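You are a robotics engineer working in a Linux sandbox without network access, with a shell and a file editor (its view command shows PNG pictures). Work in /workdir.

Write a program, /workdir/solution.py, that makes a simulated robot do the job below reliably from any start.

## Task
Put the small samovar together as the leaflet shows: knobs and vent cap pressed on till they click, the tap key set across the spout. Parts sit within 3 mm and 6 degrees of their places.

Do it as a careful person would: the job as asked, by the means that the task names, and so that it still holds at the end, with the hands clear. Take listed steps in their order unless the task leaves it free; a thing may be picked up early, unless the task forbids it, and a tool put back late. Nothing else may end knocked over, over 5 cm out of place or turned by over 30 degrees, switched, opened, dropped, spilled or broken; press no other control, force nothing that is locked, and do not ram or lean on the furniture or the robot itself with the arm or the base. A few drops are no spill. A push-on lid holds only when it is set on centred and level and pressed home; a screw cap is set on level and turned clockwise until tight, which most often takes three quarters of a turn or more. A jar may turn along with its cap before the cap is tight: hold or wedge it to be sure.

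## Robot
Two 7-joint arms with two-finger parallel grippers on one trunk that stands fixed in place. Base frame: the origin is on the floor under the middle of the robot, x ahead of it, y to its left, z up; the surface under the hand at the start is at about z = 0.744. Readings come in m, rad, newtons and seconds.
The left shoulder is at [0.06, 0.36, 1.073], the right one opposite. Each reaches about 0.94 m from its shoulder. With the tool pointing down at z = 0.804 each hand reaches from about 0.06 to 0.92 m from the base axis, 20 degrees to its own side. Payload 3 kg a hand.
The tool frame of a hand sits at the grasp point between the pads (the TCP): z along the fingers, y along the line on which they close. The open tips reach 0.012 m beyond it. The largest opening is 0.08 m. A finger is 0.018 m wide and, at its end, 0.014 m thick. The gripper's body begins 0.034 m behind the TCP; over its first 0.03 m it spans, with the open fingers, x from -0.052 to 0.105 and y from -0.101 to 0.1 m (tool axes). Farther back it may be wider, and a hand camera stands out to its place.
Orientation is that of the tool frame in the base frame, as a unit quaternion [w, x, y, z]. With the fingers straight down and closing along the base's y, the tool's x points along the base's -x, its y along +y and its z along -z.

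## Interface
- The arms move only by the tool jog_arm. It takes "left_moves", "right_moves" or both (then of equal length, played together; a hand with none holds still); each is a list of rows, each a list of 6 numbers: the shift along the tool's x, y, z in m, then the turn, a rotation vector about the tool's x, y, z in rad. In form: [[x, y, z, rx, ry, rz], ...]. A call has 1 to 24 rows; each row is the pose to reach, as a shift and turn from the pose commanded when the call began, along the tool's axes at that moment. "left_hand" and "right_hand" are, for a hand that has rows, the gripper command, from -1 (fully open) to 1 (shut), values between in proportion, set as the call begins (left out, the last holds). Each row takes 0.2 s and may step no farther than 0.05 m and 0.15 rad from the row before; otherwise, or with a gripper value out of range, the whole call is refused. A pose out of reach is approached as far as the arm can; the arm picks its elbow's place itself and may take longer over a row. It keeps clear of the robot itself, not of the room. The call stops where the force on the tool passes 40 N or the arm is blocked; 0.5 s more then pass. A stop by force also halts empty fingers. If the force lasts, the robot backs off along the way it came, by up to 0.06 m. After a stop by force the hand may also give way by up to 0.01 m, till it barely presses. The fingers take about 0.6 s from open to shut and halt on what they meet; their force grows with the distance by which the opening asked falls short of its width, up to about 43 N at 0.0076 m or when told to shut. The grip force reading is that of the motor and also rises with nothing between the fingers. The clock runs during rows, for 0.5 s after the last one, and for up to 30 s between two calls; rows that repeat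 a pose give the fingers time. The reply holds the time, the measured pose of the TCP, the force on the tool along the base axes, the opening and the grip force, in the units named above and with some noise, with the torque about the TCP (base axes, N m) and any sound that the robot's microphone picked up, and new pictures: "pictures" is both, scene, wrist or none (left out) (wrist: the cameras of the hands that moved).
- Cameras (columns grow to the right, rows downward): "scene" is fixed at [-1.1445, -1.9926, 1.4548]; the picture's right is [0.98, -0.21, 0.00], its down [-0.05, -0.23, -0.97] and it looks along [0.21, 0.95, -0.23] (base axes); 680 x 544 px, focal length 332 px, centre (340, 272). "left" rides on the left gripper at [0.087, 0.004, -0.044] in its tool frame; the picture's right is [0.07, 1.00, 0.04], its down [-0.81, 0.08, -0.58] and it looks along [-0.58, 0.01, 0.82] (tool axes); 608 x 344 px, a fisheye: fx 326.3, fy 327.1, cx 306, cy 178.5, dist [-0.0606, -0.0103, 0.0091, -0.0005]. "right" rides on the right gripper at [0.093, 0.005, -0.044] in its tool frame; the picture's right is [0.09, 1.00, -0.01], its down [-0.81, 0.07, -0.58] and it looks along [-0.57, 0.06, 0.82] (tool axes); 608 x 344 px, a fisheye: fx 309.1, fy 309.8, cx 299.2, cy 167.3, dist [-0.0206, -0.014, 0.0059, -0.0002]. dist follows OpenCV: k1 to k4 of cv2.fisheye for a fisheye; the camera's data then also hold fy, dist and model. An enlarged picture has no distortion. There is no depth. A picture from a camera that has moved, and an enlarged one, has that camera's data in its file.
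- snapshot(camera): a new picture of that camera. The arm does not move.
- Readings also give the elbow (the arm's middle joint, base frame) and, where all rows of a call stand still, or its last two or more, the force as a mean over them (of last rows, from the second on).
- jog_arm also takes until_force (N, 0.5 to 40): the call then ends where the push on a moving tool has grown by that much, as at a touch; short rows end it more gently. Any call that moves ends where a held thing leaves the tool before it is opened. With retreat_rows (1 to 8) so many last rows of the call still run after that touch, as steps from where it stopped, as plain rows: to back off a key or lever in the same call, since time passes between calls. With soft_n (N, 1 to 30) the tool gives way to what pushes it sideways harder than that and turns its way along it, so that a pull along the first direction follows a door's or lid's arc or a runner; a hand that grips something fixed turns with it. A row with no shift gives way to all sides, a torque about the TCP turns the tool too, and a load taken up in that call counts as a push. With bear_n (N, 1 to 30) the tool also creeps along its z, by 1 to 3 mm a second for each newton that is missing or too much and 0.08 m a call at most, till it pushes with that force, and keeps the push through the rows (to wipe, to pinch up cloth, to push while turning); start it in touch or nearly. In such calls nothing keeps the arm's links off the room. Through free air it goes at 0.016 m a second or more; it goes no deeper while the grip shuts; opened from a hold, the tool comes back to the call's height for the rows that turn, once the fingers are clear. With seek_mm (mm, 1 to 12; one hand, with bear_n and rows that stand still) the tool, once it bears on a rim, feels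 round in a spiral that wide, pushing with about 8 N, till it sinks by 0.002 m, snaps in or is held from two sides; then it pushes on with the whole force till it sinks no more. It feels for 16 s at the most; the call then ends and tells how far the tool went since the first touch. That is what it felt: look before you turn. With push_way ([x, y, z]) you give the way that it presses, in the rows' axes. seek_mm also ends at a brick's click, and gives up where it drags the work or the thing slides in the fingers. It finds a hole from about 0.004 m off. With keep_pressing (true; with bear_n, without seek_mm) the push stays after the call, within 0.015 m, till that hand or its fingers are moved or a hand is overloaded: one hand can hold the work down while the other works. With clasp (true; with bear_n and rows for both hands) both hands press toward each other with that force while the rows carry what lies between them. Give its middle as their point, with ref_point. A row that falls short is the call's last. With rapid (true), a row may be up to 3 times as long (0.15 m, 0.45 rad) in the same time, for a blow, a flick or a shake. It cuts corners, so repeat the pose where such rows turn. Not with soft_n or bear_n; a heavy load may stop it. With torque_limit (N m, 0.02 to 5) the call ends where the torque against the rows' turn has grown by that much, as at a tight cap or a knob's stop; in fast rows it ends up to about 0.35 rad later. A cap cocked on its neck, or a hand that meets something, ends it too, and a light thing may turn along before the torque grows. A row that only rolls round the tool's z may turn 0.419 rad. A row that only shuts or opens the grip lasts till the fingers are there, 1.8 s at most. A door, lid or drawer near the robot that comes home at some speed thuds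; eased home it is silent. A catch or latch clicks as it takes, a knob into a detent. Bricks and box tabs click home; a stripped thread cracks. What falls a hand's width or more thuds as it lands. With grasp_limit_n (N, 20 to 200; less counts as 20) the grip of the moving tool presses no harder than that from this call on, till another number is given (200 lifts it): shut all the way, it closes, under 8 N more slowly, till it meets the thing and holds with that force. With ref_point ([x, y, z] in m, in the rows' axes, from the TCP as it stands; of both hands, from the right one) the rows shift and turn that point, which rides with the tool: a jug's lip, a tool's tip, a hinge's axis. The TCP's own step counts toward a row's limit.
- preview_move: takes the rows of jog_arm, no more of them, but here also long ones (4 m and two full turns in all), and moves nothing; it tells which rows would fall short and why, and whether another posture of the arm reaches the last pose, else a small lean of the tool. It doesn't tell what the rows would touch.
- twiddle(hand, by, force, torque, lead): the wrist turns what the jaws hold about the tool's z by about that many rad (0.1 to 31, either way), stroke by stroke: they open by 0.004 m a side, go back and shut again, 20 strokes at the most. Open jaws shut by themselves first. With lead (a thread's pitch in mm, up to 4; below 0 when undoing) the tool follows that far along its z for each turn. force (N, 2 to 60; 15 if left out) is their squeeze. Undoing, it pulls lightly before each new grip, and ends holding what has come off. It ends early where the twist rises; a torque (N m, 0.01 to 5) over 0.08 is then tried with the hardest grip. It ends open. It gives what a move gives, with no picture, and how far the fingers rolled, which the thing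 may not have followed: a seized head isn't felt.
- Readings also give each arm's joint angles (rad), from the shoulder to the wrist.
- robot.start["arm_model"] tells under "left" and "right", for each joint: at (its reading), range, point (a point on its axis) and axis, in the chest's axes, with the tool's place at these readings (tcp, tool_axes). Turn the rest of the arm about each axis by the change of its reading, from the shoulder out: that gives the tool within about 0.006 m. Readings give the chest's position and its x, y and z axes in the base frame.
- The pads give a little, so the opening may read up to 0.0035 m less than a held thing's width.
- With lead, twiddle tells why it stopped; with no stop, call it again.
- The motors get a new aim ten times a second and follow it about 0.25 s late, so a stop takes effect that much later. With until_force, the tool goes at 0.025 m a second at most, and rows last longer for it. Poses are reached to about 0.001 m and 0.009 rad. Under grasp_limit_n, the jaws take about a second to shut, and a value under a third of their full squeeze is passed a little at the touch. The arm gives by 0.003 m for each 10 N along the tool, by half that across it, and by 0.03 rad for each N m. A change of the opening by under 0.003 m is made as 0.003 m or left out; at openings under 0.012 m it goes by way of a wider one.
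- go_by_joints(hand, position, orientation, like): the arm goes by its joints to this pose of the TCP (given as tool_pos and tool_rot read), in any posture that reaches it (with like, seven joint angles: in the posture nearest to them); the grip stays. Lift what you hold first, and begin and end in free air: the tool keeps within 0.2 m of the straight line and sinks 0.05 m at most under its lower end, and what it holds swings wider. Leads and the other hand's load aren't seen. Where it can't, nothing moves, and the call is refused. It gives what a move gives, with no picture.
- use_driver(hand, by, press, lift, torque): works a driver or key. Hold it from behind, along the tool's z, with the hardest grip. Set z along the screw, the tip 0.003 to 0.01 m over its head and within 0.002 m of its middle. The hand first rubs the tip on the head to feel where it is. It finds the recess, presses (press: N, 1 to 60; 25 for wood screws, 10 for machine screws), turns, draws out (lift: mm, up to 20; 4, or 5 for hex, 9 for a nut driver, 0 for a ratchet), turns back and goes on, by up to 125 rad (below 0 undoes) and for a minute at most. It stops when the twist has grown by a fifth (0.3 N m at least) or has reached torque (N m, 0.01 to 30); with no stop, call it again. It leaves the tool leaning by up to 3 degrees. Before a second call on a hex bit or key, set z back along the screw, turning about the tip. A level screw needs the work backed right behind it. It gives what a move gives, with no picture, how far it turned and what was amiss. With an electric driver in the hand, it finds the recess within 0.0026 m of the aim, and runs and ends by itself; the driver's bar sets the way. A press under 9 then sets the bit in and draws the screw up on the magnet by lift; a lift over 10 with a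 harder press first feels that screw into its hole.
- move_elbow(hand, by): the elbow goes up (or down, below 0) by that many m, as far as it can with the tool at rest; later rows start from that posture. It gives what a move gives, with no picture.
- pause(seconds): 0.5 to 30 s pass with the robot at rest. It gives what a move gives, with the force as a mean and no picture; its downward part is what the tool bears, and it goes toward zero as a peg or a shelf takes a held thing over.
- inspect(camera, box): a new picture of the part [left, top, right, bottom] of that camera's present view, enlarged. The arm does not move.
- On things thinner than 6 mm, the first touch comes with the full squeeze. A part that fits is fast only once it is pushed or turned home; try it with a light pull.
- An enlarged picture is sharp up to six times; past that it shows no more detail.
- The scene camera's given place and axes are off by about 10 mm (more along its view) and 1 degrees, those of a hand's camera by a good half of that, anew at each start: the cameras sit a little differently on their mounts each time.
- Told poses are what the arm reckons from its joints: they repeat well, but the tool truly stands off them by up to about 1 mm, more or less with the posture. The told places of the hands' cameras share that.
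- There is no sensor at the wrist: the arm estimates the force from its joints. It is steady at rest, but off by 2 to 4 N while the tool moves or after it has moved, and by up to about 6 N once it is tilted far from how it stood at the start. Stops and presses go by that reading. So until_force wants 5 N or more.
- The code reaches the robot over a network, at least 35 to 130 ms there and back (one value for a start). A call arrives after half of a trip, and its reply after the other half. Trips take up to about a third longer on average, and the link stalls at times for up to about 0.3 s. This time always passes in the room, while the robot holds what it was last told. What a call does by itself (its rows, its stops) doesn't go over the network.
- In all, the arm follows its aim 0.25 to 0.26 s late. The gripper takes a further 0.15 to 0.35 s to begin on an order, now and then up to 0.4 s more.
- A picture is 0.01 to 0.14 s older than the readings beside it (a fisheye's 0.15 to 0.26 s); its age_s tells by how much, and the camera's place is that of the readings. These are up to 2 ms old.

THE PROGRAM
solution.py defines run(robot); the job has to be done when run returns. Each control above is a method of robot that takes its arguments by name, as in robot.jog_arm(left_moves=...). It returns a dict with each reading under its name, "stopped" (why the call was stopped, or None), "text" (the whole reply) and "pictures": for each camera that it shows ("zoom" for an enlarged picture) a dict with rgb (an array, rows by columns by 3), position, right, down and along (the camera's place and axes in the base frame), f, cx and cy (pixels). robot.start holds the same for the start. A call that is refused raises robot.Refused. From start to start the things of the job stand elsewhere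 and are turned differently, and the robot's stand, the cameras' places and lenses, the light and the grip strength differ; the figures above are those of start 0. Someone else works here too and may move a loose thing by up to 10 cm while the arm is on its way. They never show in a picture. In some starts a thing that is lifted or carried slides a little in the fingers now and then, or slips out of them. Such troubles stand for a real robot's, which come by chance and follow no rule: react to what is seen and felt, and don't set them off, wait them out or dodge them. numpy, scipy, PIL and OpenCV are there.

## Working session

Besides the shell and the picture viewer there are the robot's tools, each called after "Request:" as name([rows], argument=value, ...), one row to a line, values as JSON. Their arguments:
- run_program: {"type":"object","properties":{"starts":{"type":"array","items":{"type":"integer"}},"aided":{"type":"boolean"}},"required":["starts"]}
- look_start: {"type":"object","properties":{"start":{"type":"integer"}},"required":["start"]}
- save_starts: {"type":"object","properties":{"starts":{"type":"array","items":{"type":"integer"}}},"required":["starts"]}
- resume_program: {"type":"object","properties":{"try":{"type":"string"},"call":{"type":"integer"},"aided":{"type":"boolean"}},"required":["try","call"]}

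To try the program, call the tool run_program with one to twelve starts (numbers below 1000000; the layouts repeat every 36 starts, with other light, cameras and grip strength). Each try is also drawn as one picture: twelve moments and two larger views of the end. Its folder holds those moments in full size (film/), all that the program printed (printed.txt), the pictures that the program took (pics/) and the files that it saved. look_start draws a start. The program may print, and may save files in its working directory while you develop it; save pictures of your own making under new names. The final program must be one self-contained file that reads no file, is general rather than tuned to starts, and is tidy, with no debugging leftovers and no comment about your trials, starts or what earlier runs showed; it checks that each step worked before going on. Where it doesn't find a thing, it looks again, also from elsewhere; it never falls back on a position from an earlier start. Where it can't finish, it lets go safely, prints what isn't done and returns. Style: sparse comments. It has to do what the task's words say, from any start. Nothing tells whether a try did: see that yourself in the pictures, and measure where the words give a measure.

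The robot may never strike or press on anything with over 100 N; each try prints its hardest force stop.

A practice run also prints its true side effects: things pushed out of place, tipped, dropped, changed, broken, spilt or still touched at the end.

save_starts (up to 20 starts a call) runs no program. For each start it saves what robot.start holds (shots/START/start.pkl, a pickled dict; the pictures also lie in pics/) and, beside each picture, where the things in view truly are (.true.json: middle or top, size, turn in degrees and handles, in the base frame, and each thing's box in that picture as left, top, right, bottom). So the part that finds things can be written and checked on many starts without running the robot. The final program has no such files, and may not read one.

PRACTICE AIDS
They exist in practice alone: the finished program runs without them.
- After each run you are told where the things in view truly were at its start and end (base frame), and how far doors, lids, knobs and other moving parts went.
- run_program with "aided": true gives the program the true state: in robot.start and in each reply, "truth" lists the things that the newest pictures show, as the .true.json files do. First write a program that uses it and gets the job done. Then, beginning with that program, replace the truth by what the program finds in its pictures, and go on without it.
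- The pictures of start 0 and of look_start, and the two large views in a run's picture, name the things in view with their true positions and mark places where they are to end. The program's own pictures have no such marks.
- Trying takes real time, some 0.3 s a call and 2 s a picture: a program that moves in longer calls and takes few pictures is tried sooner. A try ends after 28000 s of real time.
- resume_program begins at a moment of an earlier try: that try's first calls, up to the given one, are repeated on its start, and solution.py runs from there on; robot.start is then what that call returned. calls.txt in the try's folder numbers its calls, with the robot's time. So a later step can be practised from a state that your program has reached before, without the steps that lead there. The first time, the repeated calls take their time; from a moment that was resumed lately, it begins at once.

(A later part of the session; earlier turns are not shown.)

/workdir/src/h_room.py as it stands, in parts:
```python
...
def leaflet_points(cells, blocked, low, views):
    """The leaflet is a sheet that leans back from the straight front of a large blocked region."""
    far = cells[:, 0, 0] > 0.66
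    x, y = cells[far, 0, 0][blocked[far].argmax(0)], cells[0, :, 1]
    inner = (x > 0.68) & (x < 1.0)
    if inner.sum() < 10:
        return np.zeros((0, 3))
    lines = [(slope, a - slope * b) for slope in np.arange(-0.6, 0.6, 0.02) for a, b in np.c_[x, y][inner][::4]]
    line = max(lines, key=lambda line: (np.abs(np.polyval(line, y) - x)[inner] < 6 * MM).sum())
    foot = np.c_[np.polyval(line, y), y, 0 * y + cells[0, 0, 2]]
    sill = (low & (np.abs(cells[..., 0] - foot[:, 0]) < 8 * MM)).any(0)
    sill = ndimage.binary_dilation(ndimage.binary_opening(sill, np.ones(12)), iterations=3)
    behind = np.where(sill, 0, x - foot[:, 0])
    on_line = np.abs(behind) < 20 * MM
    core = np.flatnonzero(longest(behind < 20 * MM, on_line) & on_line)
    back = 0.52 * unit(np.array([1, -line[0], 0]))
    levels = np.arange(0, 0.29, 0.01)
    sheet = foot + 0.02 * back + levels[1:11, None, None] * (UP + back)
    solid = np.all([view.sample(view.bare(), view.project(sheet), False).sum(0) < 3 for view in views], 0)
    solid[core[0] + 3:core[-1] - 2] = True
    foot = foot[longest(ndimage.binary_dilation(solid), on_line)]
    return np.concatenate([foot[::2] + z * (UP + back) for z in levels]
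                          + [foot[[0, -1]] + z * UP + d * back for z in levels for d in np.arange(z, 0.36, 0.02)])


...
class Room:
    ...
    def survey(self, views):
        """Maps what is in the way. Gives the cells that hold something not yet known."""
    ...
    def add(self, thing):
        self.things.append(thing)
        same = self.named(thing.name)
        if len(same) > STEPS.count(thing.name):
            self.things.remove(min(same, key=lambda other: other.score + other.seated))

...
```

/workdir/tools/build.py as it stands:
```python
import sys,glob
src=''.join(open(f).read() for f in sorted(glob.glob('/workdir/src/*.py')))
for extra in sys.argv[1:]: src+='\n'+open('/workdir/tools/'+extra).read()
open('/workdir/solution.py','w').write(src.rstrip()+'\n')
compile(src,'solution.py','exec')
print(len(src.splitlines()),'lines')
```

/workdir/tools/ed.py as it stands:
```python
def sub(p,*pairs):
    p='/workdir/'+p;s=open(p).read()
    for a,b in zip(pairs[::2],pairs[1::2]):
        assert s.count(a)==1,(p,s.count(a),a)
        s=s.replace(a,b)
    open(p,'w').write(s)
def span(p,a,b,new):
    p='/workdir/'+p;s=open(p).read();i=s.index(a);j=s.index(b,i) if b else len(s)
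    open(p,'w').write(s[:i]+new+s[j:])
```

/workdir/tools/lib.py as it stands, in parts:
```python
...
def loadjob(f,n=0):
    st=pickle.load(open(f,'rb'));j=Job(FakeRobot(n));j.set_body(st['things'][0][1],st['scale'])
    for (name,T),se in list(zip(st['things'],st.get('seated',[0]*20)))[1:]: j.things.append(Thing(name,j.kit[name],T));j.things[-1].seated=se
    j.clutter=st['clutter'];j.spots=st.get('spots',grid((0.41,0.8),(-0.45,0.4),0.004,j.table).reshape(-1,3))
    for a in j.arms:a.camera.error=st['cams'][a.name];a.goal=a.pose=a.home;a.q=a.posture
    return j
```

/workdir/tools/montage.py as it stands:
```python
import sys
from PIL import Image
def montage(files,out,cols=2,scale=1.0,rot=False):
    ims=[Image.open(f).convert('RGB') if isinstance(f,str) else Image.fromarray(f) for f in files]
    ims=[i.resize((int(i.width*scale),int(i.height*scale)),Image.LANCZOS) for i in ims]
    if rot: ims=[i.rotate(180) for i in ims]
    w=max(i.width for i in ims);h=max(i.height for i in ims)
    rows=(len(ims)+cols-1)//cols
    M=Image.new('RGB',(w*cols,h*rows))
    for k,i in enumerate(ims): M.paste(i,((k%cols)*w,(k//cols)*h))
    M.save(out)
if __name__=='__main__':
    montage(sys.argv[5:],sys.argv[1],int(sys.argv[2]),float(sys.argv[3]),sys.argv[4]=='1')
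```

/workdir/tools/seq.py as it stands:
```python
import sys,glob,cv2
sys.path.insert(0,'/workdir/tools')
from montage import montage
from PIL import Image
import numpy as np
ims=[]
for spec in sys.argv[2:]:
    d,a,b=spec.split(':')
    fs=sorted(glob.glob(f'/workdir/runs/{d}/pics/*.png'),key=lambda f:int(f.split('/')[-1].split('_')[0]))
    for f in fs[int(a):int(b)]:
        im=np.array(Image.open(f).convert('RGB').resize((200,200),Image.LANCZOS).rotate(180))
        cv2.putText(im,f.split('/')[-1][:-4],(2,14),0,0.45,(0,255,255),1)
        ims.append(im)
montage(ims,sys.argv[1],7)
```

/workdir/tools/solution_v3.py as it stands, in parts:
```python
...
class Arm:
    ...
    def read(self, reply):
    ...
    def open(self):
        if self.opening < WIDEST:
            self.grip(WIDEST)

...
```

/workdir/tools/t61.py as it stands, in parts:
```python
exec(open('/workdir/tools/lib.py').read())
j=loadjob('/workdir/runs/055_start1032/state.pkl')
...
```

View /workdir/view/a.png

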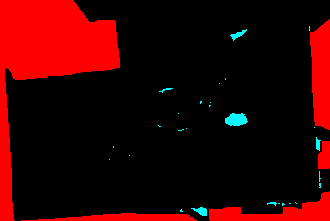

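```bash
cd /workdir/tools && python - <<'EOF'
import os
from ed import *
os.chdir('/workdir')
sub('src/h_room.py', '''    far = cells[:, 0, 0] > 0.66
    x, y = cells[far, 0, 0][blocked[far].argmax(0)], cells[0, :, 1]
''', '''    far = blocked & (cells[..., 0] > 0.66)
    x, y = np.where(far, cells[..., 0], cells[-1, 0, 0]).min(0), cells[0, :, 1]
''')
EOF
cd /workdir && python tools/build.py && cat > tools/t62.py <<'EOF'
exec(open('/workdir/tools/lib.py').read())
import importlib.util
sp=importlib.util.spec_from_file_location('v3','/workdir/tools/solution_v3.py');v3=importlib.util.module_from_spec(sp);sp.loader.exec_module(v3)
_lp=leaflet_points;out=[]
def ext(p,z):
    if not len(p): return (0,0)
    p=p[p[:,2]<z+0.002];return (round(p[:,1].min(),2),round(p[:,1].max(),2))
def leaflet_points(cells,blocked,low,views):
    a=_lp(cells,blocked,low,views);b=v3.leaflet_points(cells,blocked,low,views)
    out.append((ext(b,cells[0,0,2]),ext(a,cells[0,0,2])));return a
seen=set();rows=[]
dirs=sorted(glob.glob('/workdir/runs/*/state.pkl'),reverse=True)
todo=[]
for f in dirs:
    d=f.split('/')[-2];run,s=d.split('_start')
    if s in seen: continue
    seen.add(s);todo.append((int(s)%36,int(s),run,f))
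for lay,s,run,f in sorted(todo)[int(sys.argv[1])::2]:
    try:
        j=loadjob(f);views=survey(s,run,{a.name:a.camera for a in j.arms})
        views=[v for v in views]
        if 'jog_arm' not in open(f[:-9]+'calls.txt').read(): continue
        if len(views)<6: continue
        j.survey(views[:6]);o,n=out[-1]
        print(lay,s,run,*map(float,o+n),flush=True)
    except Exception as e: print(lay,s,run,'ERR',repr(e)[:60],flush=True)
EOF
(OMP_NUM_THREADS=1 python tools/t62.py 0 > /tmp/l0.txt &  OMP_NUM_THREADS=1 python tools/t62.py 1 > /tmp/l1.txt; wait); cat /tmp/l0.txt /tmp/l1.txt | sort -n -k1,1 -k2,2 | awk '{ if ($1!=p) printf "\n%s: ", $1; p=$1; if ($4=="ERR") printf "%s ERR ", $2; else if ($4==$6 && $5==$7) printf "(%s %s) ", $6,$7; else printf "[%s: %s %s -> %s %s] ", $2,$4,$5,$6,$7 }'
```

```text
2217 lines
72 ERR (-0.21 0.2) (-0.23 0.2) 
1: (0.12 0.59) (0.11 0.59) 
2: (0.11 0.57) (0.11 0.67) 74 ERR (0.11 0.67) 
3: (-0.08 0.36) (-0.08 0.36) (-0.08 0.36) (-0.08 0.36) (-0.08 0.36) 
4: (0.14 0.62) (0.14 0.62) 76 ERR (0.14 0.62) 
5: (0.16 0.61) 77 ERR (0.16 0.62) 
6: (-0.11 0.34) (-0.1 0.34) (-0.1 0.34) 
7: (0.16 0.62) (0.16 0.62) 79 ERR (0.16 0.62) 
8: (0.18 0.63) (0.18 0.62) 
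9: (0.12 0.59) (0.12 0.59) (0.12 0.59) 
10: (0.06 0.49) (0.06 0.49) (0.06 0.49) (0.06 0.49) 
11: (0.01 0.48) (0.01 0.48) (0.01 0.48) 
12: (0.03 0.5) (0.03 0.5) 
13: (0.02 0.47) (0.02 0.47) (0.02 0.47) 
14: (-0.06 0.38) (-0.06 0.38) (-0.05 0.38) 
15: (0.18 0.64) (0.18 0.64) (0.18 0.64) (0.18 0.64) 
16: (-0.13 0.27) (-0.14 0.28) (-0.13 0.27) (-0.12 0.27) 
17: (0.06 0.52) (0.06 0.52) 
18: (-0.08 0.36) (-0.09 0.36) 
19: (0.05 0.49) (0.05 0.5) (0.05 0.49) (0.05 0.49) (0.05 0.5) 
20: (-0.04 0.4) (-0.04 0.41) 
21: (-0.0 0.42) (-0.01 0.42) 
22: (-0.02 0.44) (-0.02 0.44) (-0.02 0.44) (-0.01 0.44) (-0.01 0.44) (-0.02 0.44) 
24: [1032: -0.58 0.68 -> 0.17 0.68] 
31: (-0.01 0.45) 
33: (-0.1 0.36) 
35: (-0.1 0.36) 
```

```bash
cd /workdir && grep ERR /tmp/l0.txt /tmp/l1.txt | head -3; python tools/build.py && cp solution.py tools/solution_v4.py && diff tools/solution_v3.py solution.py
```

```text
/tmp/l0.txt:0 72 033 ERR FileNotFoundError(2, 'No such file or directory')
/tmp/l0.txt:4 76 033 ERR FileNotFoundError(2, 'No such file or directory')
/tmp/l0.txt:7 79 033 ERR FileNotFoundError(2, 'No such file or directory')
2217 lines
1068,1069c1068,1069
<     far = cells[:, 0, 0] > 0.66
<     x, y = cells[far, 0, 0][blocked[far].argmax(0)], cells[0, :, 1]
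---
>     far = blocked & (cells[..., 0] > 0.66)
>     x, y = np.where(far, cells[..., 0], cells[-1, 0, 0]).min(0), cells[0, :, 1]
```

Request:
run_program(starts=[1463,1464,1465,1466,1467,1470])

```text
start 1463: the program ran to its end; ended at 675 s after 334 calls; force stops 0; side effects: none; picture: runs/056_start1463/film.png
truly, at the start (base frame, m): trefoil tap key middle [0.486, -0.054, 0.765], turned 41.0 degrees; charcoal basket middle [0.561, 0.261, 0.768], turned 77.0 degrees; samovar lid ring middle [0.693, 0.27, 0.752], turned 80.0 degrees; chimney damper middle [0.677, -0.208, 0.75], turned 19.0 degrees; pierced crown middle [0.698, -0.264, 0.768], turned -142.0 degrees; black lid knob middle [0.777, -0.275, 0.747], turned 48.0 degrees; black lid knob middle [0.509, 0.018, 0.747], turned -35.0 degrees; copper vent cap middle [0.533, 0.12, 0.745], turned 112.0 degrees; samovar body middle [0.714, -0.029, 0.842], turned -34.0 degrees
truly, at the end (base frame, m): trefoil tap key middle [0.672, -0.094, 0.837], turned 146.0 degrees; charcoal basket middle [0.733, 0.0, 0.928], turned 55.0 degrees; samovar lid ring middle [0.733, -0.001, 0.916], turned -34.0 degrees; chimney damper middle [0.733, -0.001, 0.963], turned 90.0 degrees; pierced crown middle [0.734, -0.002, 0.944], turned -130.0 degrees; black lid knob middle [0.77, -0.026, 0.925], turned -79.0 degrees; black lid knob middle [0.696, 0.024, 0.925], turned 147.0 degrees; copper vent cap middle [0.708, -0.038, 0.922], turned 93.0 degrees
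basket: it is no longer where it was
The samovar is put together.

start 1464: the program ran to its end; ended at 634 s after 304 calls; force stops 0; side effects: none; picture: runs/056_start1464/film.png
truly, at the start (base frame, m): trefoil tap key middle [0.663, -0.161, 0.76], turned 132.0 degrees; charcoal basket middle [0.92, -0.247, 0.764], turned 35.0 degrees; samovar lid ring middle [0.66, 0.276, 0.747], turned -83.0 degrees; chimney damper middle [0.484, 0.13, 0.745], turned -42.0 degrees; pierced crown middle [0.477, 0.239, 0.764], turned -177.0 degrees; black lid knob middle [0.688, 0.39, 0.741], turned -68.0 degrees; black lid knob middle [0.652, 0.183, 0.741], turned 167.0 degrees; copper vent cap middle [0.767, -0.227, 0.74], turned -131.0 degrees; samovar body middle [0.609, 0.019, 0.844], turned -107.0 degrees; small samovar leaflet middle [0.885, 0.399, 0.864], turned -83.0 degrees
truly, at the end (base frame, m): trefoil tap key middle [0.528, 0.044, 0.839], turned 71.0 degrees; charcoal basket middle [0.643, 0.008, 0.937], turned 45.0 degrees; samovar lid ring middle [0.643, 0.008, 0.924], turned -107.0 degrees; chimney damper middle [0.643, 0.008, 0.975], turned -26.0 degrees; pierced crown middle [0.643, 0.008, 0.955], turned 166.0 degrees; black lid knob middle [0.658, 0.055, 0.934], turned 103.0 degrees; black lid knob middle [0.629, -0.038, 0.934], turned -138.0 degrees; copper vent cap middle [0.597, 0.023, 0.931], turned -151.0 degrees
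The samovar is put together.

start 1465: the program ran to its end; ended at 629 s after 313 calls; force stops 0; side effects: none; picture: runs/056_start1465/film.png
truly, at the start (base frame, m): trefoil tap key middle [0.577, -0.237, 0.768], turned 109.0 degrees; charcoal basket middle [0.662, 0.244, 0.772], turned -98.0 degrees; samovar lid ring middle [0.806, 0.196, 0.755], turned -149.0 degrees; chimney damper middle [0.824, -0.376, 0.752], turned -127.0 degrees; pierced crown middle [0.702, -0.273, 0.772], turned -98.0 degrees; black lid knob middle [0.618, 0.1, 0.749], turned -64.0 degrees; black lid knob middle [0.574, 0.167, 0.749], turned -84.0 degrees; copper vent cap middle [0.545, -0.165, 0.747], turned 145.0 degrees; samovar body middle [0.787, -0.115, 0.856], turned -118.0 degrees
truly, at the end (base frame, m): trefoil tap key middle [0.709, -0.073, 0.85], turned 62.0 degrees; charcoal basket middle [0.821, -0.133, 0.953], turned -141.0 degrees; samovar lid ring middle [0.822, -0.133, 0.94], turned -119.0 degrees; pierced crown middle [0.823, -0.133, 0.971], turned -97.0 degrees; black lid knob middle [0.797, -0.177, 0.95], turned -149.0 degrees; black lid knob middle [0.846, -0.089, 0.95], turned 106.0 degrees; copper vent cap middle [0.777, -0.109, 0.946], turned 116.0 degrees
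The samovar is put together.

start 1466: the program ran to its end; ended at 752 s after 372 calls; force stops 0; side effects: none; picture: runs/056_start1466/film.png
truly, at the start (base frame, m): trefoil tap key middle [0.538, -0.259, 0.761], turned -179.0 degrees; charcoal basket middle [0.553, -0.086, 0.764], turned 64.0 degrees; samovar lid ring middle [0.564, 0.189, 0.749], turned -39.0 degrees; chimney damper middle [0.549, 0.04, 0.747], turned 93.0 degrees; pierced crown middle [0.665, -0.36, 0.764], turned 161.0 degrees; black lid knob middle [0.769, 0.123, 0.743], turned 47.0 degrees; black lid knob middle [0.544, -0.475, 0.743], turned -37.0 degrees; copper vent cap middle [0.432, -0.238, 0.742], turned -34.0 degrees; samovar body middle [0.726, -0.157, 0.837], turned -108.0 degrees; small samovar leaflet middle [0.962, 0.139, 0.876], turned -89.0 degrees
truly, at the end (base frame, m): trefoil tap key middle [0.654, -0.134, 0.832], turned -107.0 degrees; charcoal basket middle [0.759, -0.168, 0.921], turned 49.0 degrees; samovar lid ring middle [0.758, -0.169, 0.909], turned -106.0 degrees; chimney damper middle [0.759, -0.169, 0.955], turned 63.0 degrees; pierced crown middle [0.759, -0.169, 0.937], turned 156.0 degrees; black lid knob middle [0.771, -0.126, 0.918], turned 117.0 degrees; copper vent cap middle [0.716, -0.156, 0.915], turned -52.0 degrees
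basket: it is not in the fingers
The samovar is put together.

start 1467: the program ran to its end; ended at 950 s after 456 calls; force stops 0; side effects: none; picture: runs/056_start1467/film.png
truly, at the start (base frame, m): trefoil tap key middle [0.675, -0.239, 0.758], turned 30.0 degrees; charcoal basket middle [0.759, 0.14, 0.761], turned 12.0 degrees; samovar lid ring middle [0.597, 0.273, 0.745], turned -145.0 degrees; chimney damper middle [0.518, 0.064, 0.743], turned -37.0 degrees; pierced crown middle [0.799, -0.261, 0.761], turned 105.0 degrees; black lid knob middle [0.602, -0.26, 0.739], turned -122.0 degrees; black lid knob middle [0.633, 0.064, 0.739], turned 69.0 degrees; copper vent cap middle [0.568, -0.194, 0.738], turned 108.0 degrees
truly, at the end (base frame, m): trefoil tap key middle [0.688, -0.112, 0.834], turned -104.0 degrees; charcoal basket middle [0.803, -0.14, 0.93], turned -16.0 degrees; samovar lid ring middle [0.803, -0.14, 0.918], turned -105.0 degrees; chimney damper middle [0.803, -0.141, 0.967], turned -65.0 degrees; pierced crown middle [0.804, -0.14, 0.947], turned 75.0 degrees; black lid knob middle [0.791, -0.186, 0.927], turned -90.0 degrees; black lid knob middle [0.815, -0.095, 0.927], turned 105.0 degrees; copper vent cap middle [0.757, -0.128, 0.924], turned 98.0 degrees
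key: it is not in the fingers
crown: it is not in the fingers
The samovar is put together.

start 1470: the program ran to its end; ended at 656 s after 318 calls; force stops 0; side effects: none; picture: runs/056_start1470/film.png
truly, at the start (base frame, m): trefoil tap key middle [0.569, -0.259, 0.774], turned -6.0 degrees; charcoal basket middle [0.619, 0.189, 0.777], turned 141.0 degrees; samovar lid ring middle [0.795, 0.156, 0.761], turned 6.0 degrees; chimney damper middle [0.531, 0.036, 0.76], turned 173.0 degrees; pierced crown middle [0.706, -0.362, 0.777], turned 135.0 degrees; black lid knob middle [0.573, -0.471, 0.756], turned -89.0 degrees; black lid knob middle [0.602, 0.233, 0.756], turned 5.0 degrees; copper vent cap middle [0.6, 0.08, 0.755], turned -166.0 degrees; samovar body middle [0.755, -0.062, 0.852], turned -116.0 degrees
truly, at the end (base frame, m): trefoil tap key middle [0.685, -0.028, 0.847], turned 64.0 degrees; charcoal basket middle [0.786, -0.076, 0.938], turned 131.0 degrees; samovar lid ring middle [0.786, -0.077, 0.926], turned -116.0 degrees; chimney damper middle [0.786, -0.076, 0.973], turned 147.0 degrees; pierced crown middle [0.786, -0.077, 0.954], turned 154.0 degrees; black lid knob middle [0.766, -0.117, 0.935], turned -86.0 degrees; copper vent cap middle [0.746, -0.057, 0.932], turned -178.0 degrees
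The samovar is put together.
```

```bash
cd /workdir && python tools/seq.py view/b.png 056_start1465:-8:-1 056_start1466:-15:-1 056_start1470:-15:-1
```

```text
(no output)
```

View /workdir/view/b.png

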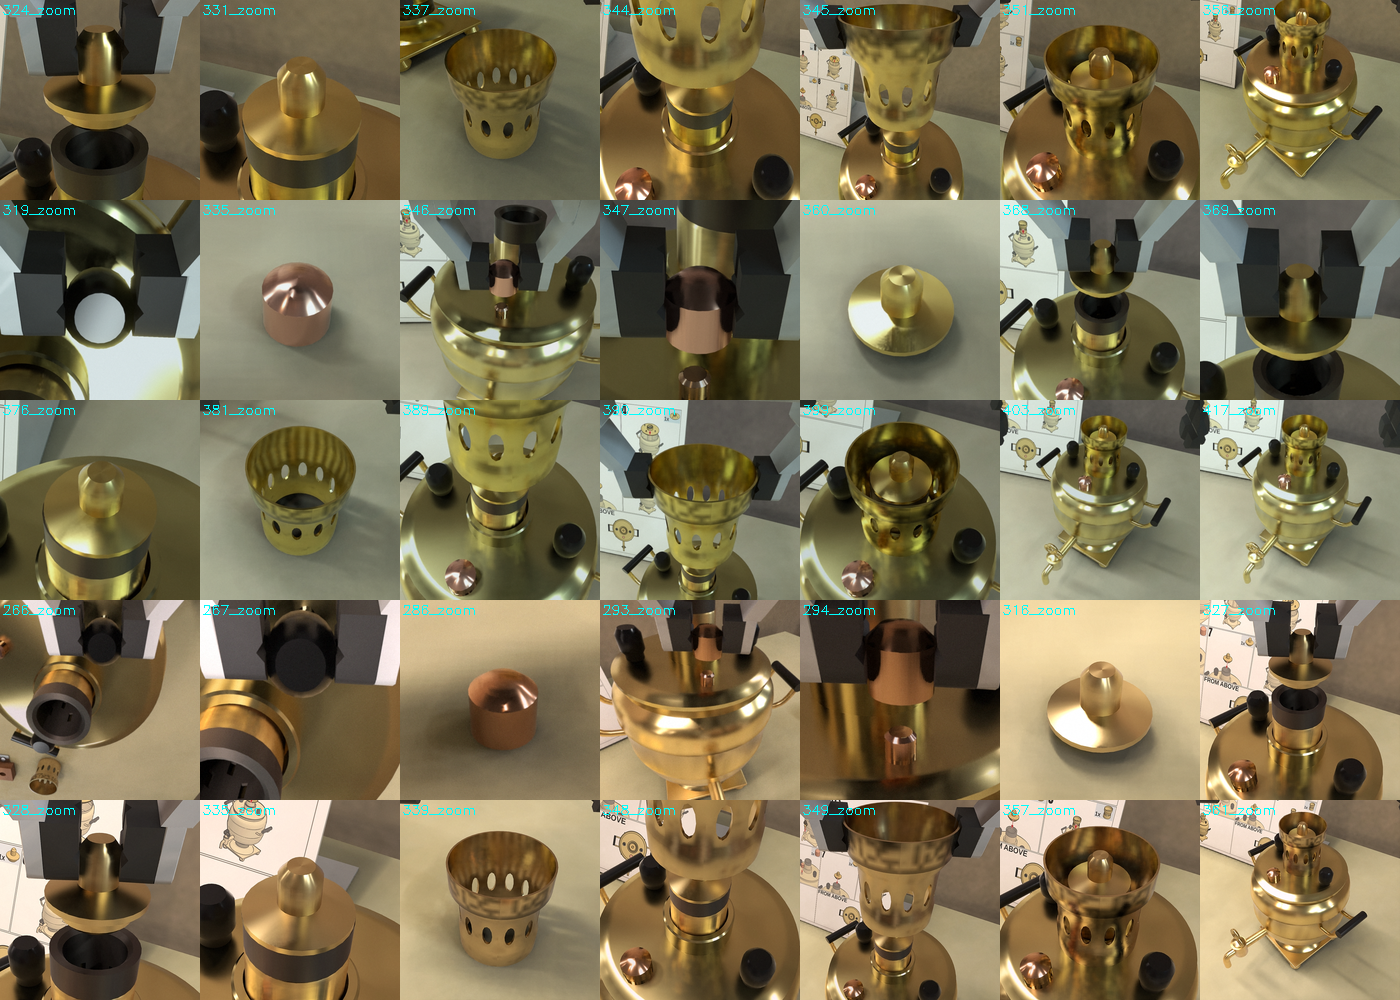

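Request:
run_program(starts=[2192,2193,2194,2160,2176,2183])

```text
start 2192: the program ran to its end; ended at 872 s after 422 calls; force stops 0; side effects: none; picture: runs/057_start2192/film.png
truly, at the start (base frame, m): trefoil tap key middle [0.518, -0.044, 0.762], turned -102.0 degrees; charcoal basket middle [0.691, -0.422, 0.765], turned 23.0 degrees; samovar lid ring middle [0.673, 0.033, 0.748], turned 87.0 degrees; chimney damper middle [0.443, 0.187, 0.746], turned -77.0 degrees; pierced crown middle [0.641, 0.15, 0.765], turned 163.0 degrees; black lid knob middle [0.848, -0.324, 0.742], turned -82.0 degrees; black lid knob middle [0.66, -0.617, 0.742], turned 27.0 degrees; copper vent cap middle [0.448, 0.126, 0.74], turned -32.0 degrees; samovar body middle [0.74, -0.187, 0.849], turned -68.0 degrees; small samovar leaflet middle [0.959, 0.171, 0.859], turned -83.0 degrees
truly, at the end (base frame, m): trefoil tap key middle [0.659, -0.22, 0.843], turned -70.0 degrees; charcoal basket middle [0.776, -0.173, 0.946], turned 45.0 degrees; samovar lid ring middle [0.776, -0.172, 0.932], turned -68.0 degrees; chimney damper middle [0.776, -0.173, 0.985], turned -116.0 degrees; pierced crown middle [0.777, -0.171, 0.964], turned 136.0 degrees; black lid knob middle [0.758, -0.126, 0.943], turned 141.0 degrees; copper vent cap middle [0.73, -0.191, 0.939], turned -72.0 degrees
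lid: it is no longer where it was
cap: it is not in the fingers
The samovar is put together.

start 2193: the program ran to its end; ended at 965 s after 417 calls; force stops 0; side effects: none; picture: runs/057_start2193/film.png
truly, at the start (base frame, m): trefoil tap key middle [0.862, -0.163, 0.769], turned -149.0 degrees; charcoal basket middle [0.801, -0.466, 0.773], turned -41.0 degrees; samovar lid ring middle [0.524, 0.122, 0.755], turned -140.0 degrees; chimney damper middle [0.774, 0.036, 0.753], turned 124.0 degrees; pierced crown middle [0.765, 0.274, 0.773], turned -58.0 degrees; black lid knob middle [0.681, 0.246, 0.749], turned 27.0 degrees; black lid knob middle [0.495, -0.173, 0.749], turned -59.0 degrees; copper vent cap middle [0.662, -0.339, 0.747], turned -7.0 degrees; samovar body middle [0.638, -0.103, 0.857], turned -56.0 degrees
truly, at the end (base frame, m): trefoil tap key middle [0.565, -0.152, 0.851], turned 124.0 degrees; charcoal basket middle [0.671, -0.081, 0.954], turned 12.0 degrees; samovar lid ring middle [0.67, -0.082, 0.941], turned -56.0 degrees; chimney damper middle [0.671, -0.082, 0.994], turned -157.0 degrees; pierced crown middle [0.671, -0.082, 0.972], turned -99.0 degrees; black lid knob middle [0.698, -0.124, 0.951], turned -68.0 degrees; black lid knob middle [0.642, -0.04, 0.951], turned 82.0 degrees; copper vent cap middle [0.628, -0.11, 0.947], turned 11.0 degrees
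key: it did not stay where it was set down
The samovar is put together.

start 2194: the program ran to its end; ended at 639 s after 310 calls; force stops 0; side effects: none; picture: runs/057_start2194/film.png
truly, at the start (base frame, m): trefoil tap key middle [0.437, -0.433, 0.771], turned 39.0 degrees; charcoal basket middle [0.557, 0.134, 0.775], turned -16.0 degrees; samovar lid ring middle [0.679, 0.061, 0.758], turned 63.0 degrees; chimney damper middle [0.435, -0.082, 0.756], turned -64.0 degrees; pierced crown middle [0.703, -0.476, 0.775], turned 144.0 degrees; black lid knob middle [0.655, -0.53, 0.753], turned 176.0 degrees; black lid knob middle [0.827, -0.336, 0.753], turned 18.0 degrees; copper vent cap middle [0.542, 0.059, 0.751], turned 132.0 degrees; samovar body middle [0.706, -0.167, 0.855], turned -44.0 degrees
truly, at the end (base frame, m): trefoil tap key middle [0.649, -0.229, 0.849], turned -44.0 degrees; charcoal basket middle [0.732, -0.14, 0.947], turned -45.0 degrees; samovar lid ring middle [0.731, -0.14, 0.934], turned -43.0 degrees; chimney damper middle [0.731, -0.141, 0.985], turned -80.0 degrees; pierced crown middle [0.731, -0.14, 0.965], turned 175.0 degrees; black lid knob middle [0.696, -0.107, 0.944], turned 106.0 degrees; copper vent cap middle [0.698, -0.175, 0.941], turned 117.0 degrees
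The samovar is put together.

start 2160: the program ran to its end; ended at 555 s after 287 calls; force stops 0; side effects: none; picture: runs/057_start2160/film.png
truly, at the start (base frame, m): trefoil tap key middle [0.796, -0.496, 0.771], turned -53.0 degrees; charcoal basket middle [0.571, -0.002, 0.774], turned -59.0 degrees; samovar lid ring middle [0.765, -0.013, 0.758], turned 3.0 degrees; chimney damper middle [0.543, -0.197, 0.756], turned 40.0 degrees; pierced crown middle [0.612, -0.411, 0.774], turned -124.0 degrees; black lid knob middle [0.547, -0.253, 0.752], turned -168.0 degrees; black lid knob middle [0.789, -0.421, 0.752], turned 161.0 degrees; copper vent cap middle [0.498, -0.344, 0.751], turned 36.0 degrees
truly, at the end (base frame, m): trefoil tap key middle [0.66, -0.198, 0.845], turned -115.0 degrees; charcoal basket middle [0.765, -0.247, 0.938], turned -84.0 degrees; samovar lid ring middle [0.765, -0.247, 0.926], turned -116.0 degrees; chimney damper middle [0.765, -0.247, 0.974], turned 30.0 degrees; pierced crown middle [0.765, -0.248, 0.955], turned -134.0 degrees; black lid knob middle [0.745, -0.289, 0.935], turned -86.0 degrees
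The samovar is put together.

start 2176: the program ran to its end; ended at 783 s after 368 calls; force stops 0; side effects: none; picture: runs/057_start2176/film.png
truly, at the start (base frame, m): trefoil tap key middle [0.878, -0.2, 0.773], turned 31.0 degrees; charcoal basket middle [0.629, -0.062, 0.776], turned 41.0 degrees; samovar lid ring middle [0.761, 0.184, 0.761], turned -173.0 degrees; chimney damper middle [0.581, 0.016, 0.759], turned -63.0 degrees; pierced crown middle [0.696, -0.362, 0.776], turned 102.0 degrees; black lid knob middle [0.77, -0.37, 0.755], turned 14.0 degrees; black lid knob middle [0.719, -0.464, 0.755], turned 121.0 degrees; copper vent cap middle [0.558, -0.082, 0.754], turned 154.0 degrees; samovar body middle [0.699, -0.16, 0.848], turned -109.0 degrees
truly, at the end (base frame, m): trefoil tap key middle [0.628, -0.135, 0.843], turned 71.0 degrees; charcoal basket middle [0.73, -0.171, 0.931], turned 82.0 degrees; samovar lid ring middle [0.73, -0.172, 0.92], turned -109.0 degrees; chimney damper middle [0.731, -0.171, 0.965], turned -82.0 degrees; pierced crown middle [0.73, -0.171, 0.947], turned 67.0 degrees; black lid knob middle [0.745, -0.131, 0.929], turned 89.0 degrees; copper vent cap middle [0.689, -0.158, 0.925], turned 151.0 degrees
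key: it did not stay where it was set down
The samovar is put together.

start 2183: the program ran to its end; ended at 659 s after 325 calls; force stops 0; side effects: none; picture: runs/057_start2183/film.png
truly, at the start (base frame, m): trefoil tap key middle [0.486, -0.054, 0.765], turned 41.0 degrees; charcoal basket middle [0.561, 0.261, 0.768], turned 77.0 degrees; samovar lid ring middle [0.693, 0.27, 0.752], turned 80.0 degrees; chimney damper middle [0.677, -0.208, 0.75], turned 19.0 degrees; pierced crown middle [0.698, -0.264, 0.768], turned -142.0 degrees; black lid knob middle [0.777, -0.275, 0.747], turned 48.0 degrees; black lid knob middle [0.509, 0.018, 0.747], turned -35.0 degrees; copper vent cap middle [0.533, 0.12, 0.745], turned 112.0 degrees; samovar body middle [0.714, -0.029, 0.842], turned -34.0 degrees
truly, at the end (base frame, m): trefoil tap key middle [0.672, -0.094, 0.837], turned -33.0 degrees; charcoal basket middle [0.733, -0.001, 0.928], turned 81.0 degrees; samovar lid ring middle [0.734, 0.0, 0.916], turned -33.0 degrees; chimney damper middle [0.733, 0.0, 0.963], turned 86.0 degrees; pierced crown middle [0.734, 0.0, 0.944], turned -129.0 degrees; black lid knob middle [0.772, -0.024, 0.925], turned -77.0 degrees; black lid knob middle [0.696, 0.024, 0.925], turned 31.0 degrees; copper vent cap middle [0.71, -0.038, 0.922], turned 94.0 degrees
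knob: it is no longer where it was
The samovar is put together.
```

```bash
cd /workdir && python tools/seq.py view/b.png 057_start2192:-9:-2 057_start2194:-9:-2 057_start2160:-9:-2 057_start2176:-9:-2; for d in 2193 2176; do ls runs/057_start$d/pics/*.png | sed 's/.*\///; s/.png//' | sort -n | awk '{ if ($0 !~ /zoom/ && NR>9) printf "%d ", NR-1 } END {print " total", NR}'; done
```

```text
35 36 37 38 39 40  total 83
33 34 35 36 37 38  total 76
```

View /workdir/view/b.png

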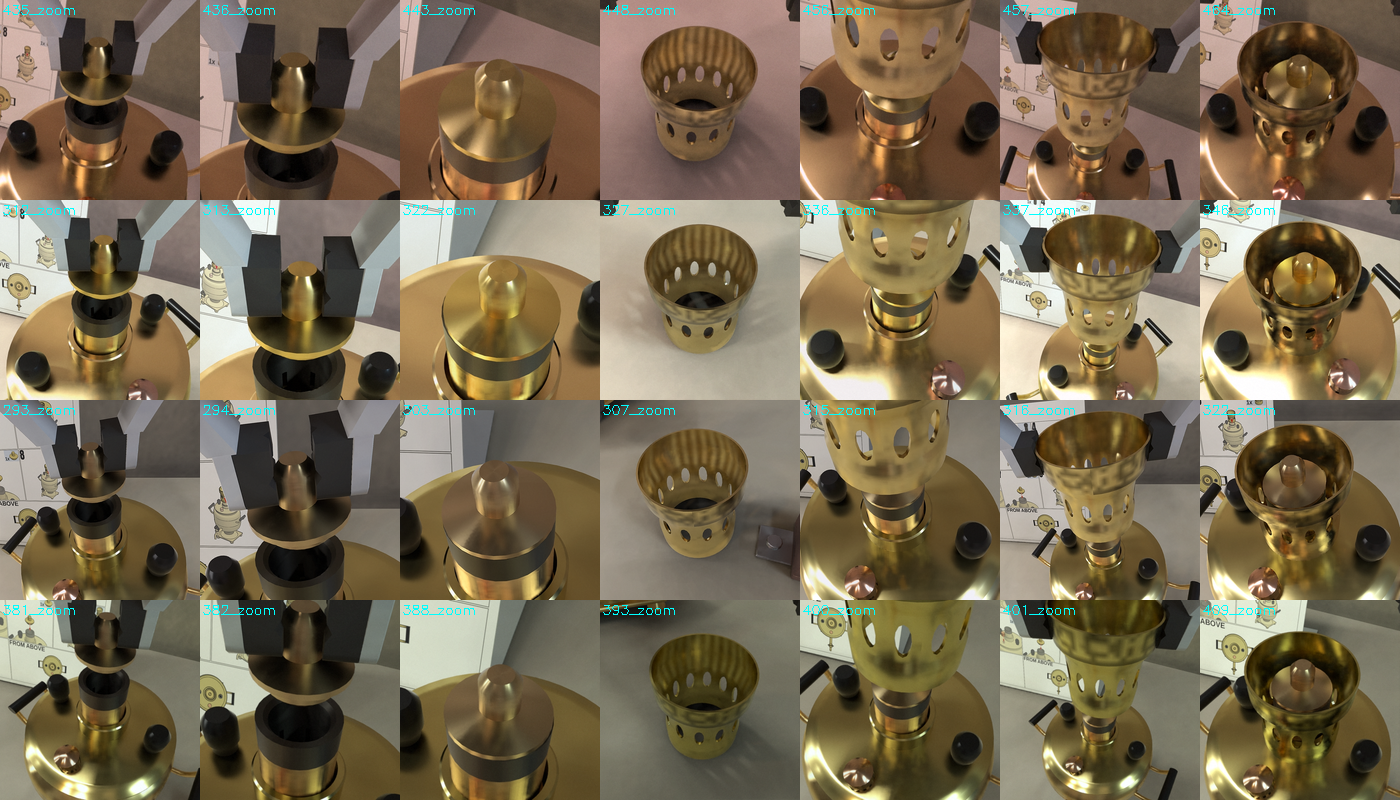

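```bash
cd /workdir && for d in 056_start1466 056_start1467 057_start2192; do ls runs/$d/pics/*.png | sed 's/.*\///; s/.png//' | sort -n | awk '{ if ($0 !~ /zoom/ && NR>9) printf "%d ", NR-1 } END {print " total", NR}'; done; python tools/seq.py view/b.png 057_start2193:31:35 057_start2193:42:45 057_start2176:29:33 057_start2176:40:43
```

```text
37 38 39 40 41 42  total 76
29 30 31 32 33 34 38 39 40 41 42 43 79 80 81 82 83 84  total 96
41 42 43 44 45 46 65 66 67 68 69 70  total 90
```

View /workdir/view/b.png

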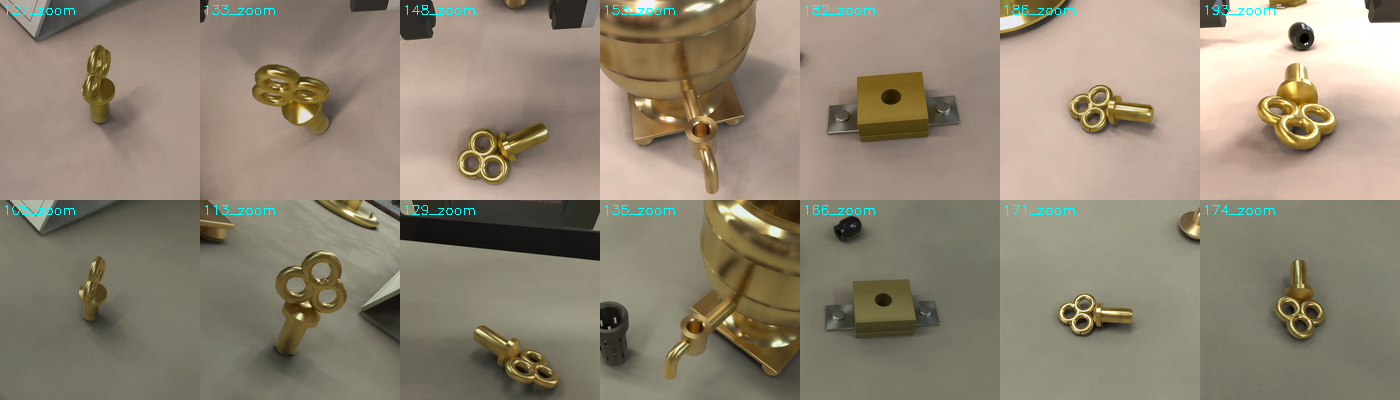

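```bash
cd /workdir && python tools/seq.py view/b.png 056_start1466:34:37 056_start1466:44:48 056_start1467:27:29 056_start1467:36:38 056_start1467:45:48 056_start1467:76:79 056_start1467:86:90 057_start2192:62:65 057_start2192:72:76; cmp solution.py runs/057_start2183/solution.py && cmp solution.py runs/056_start1463/solution.py && echo same; grep -n -E "^import|^from|print\(" solution.py
```

```text
same
2:import contextlib
3:import copy
4:import itertools
5:from collections import namedtuple
6:from functools import lru_cache
8:import cv2
9:import numpy as np
10:from numpy.linalg import inv
11:from scipy import ndimage
12:from scipy.optimize import least_squares
13:from scipy.spatial import cKDTree
14:from scipy.spatial.transform import Rotation
1837:                print(f"{name}: {trouble}")
2213:        print(f"Stopped: {trouble}. Not done: {', '.join(job.undone()) or 'the last checks'}.")
2215:        print("The samovar is put together.")
```

View /workdir/view/b.png

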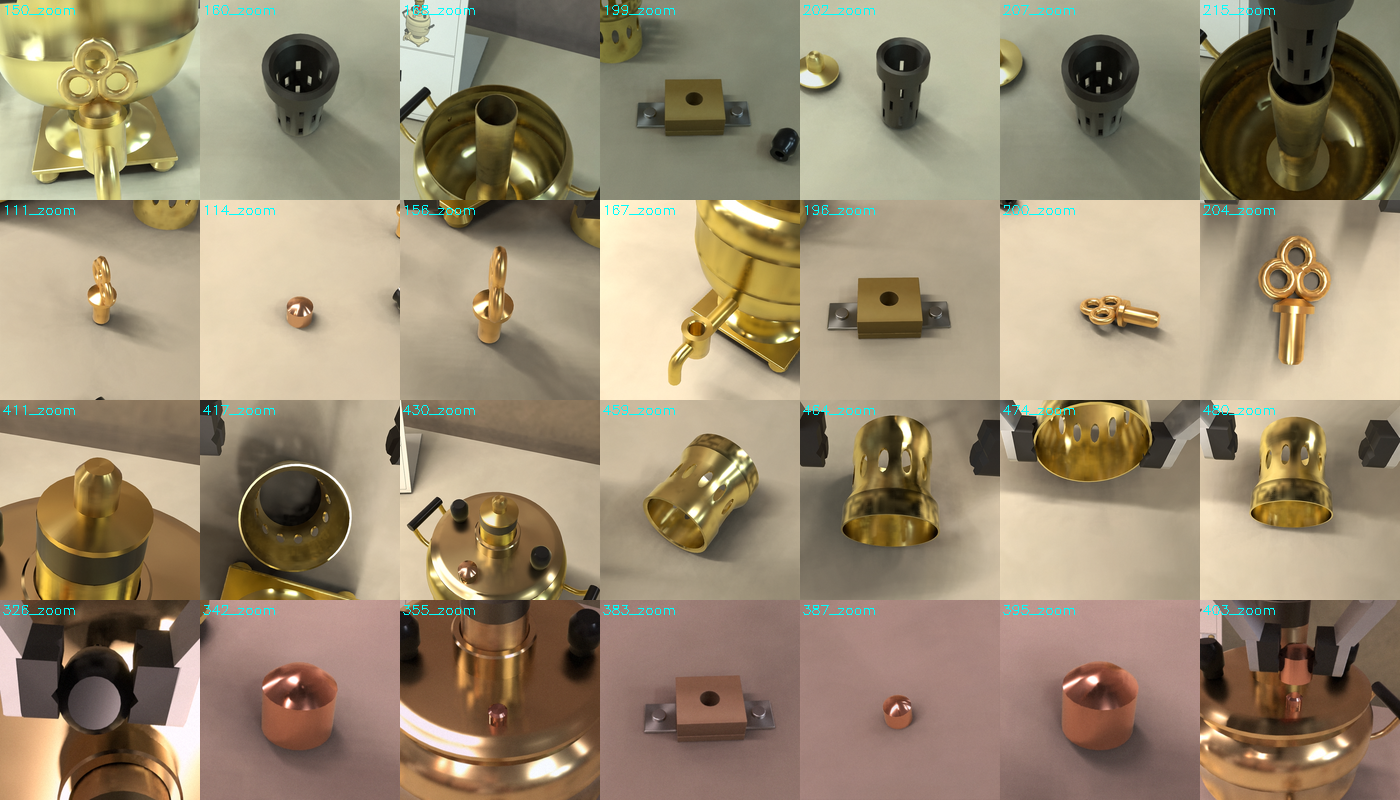

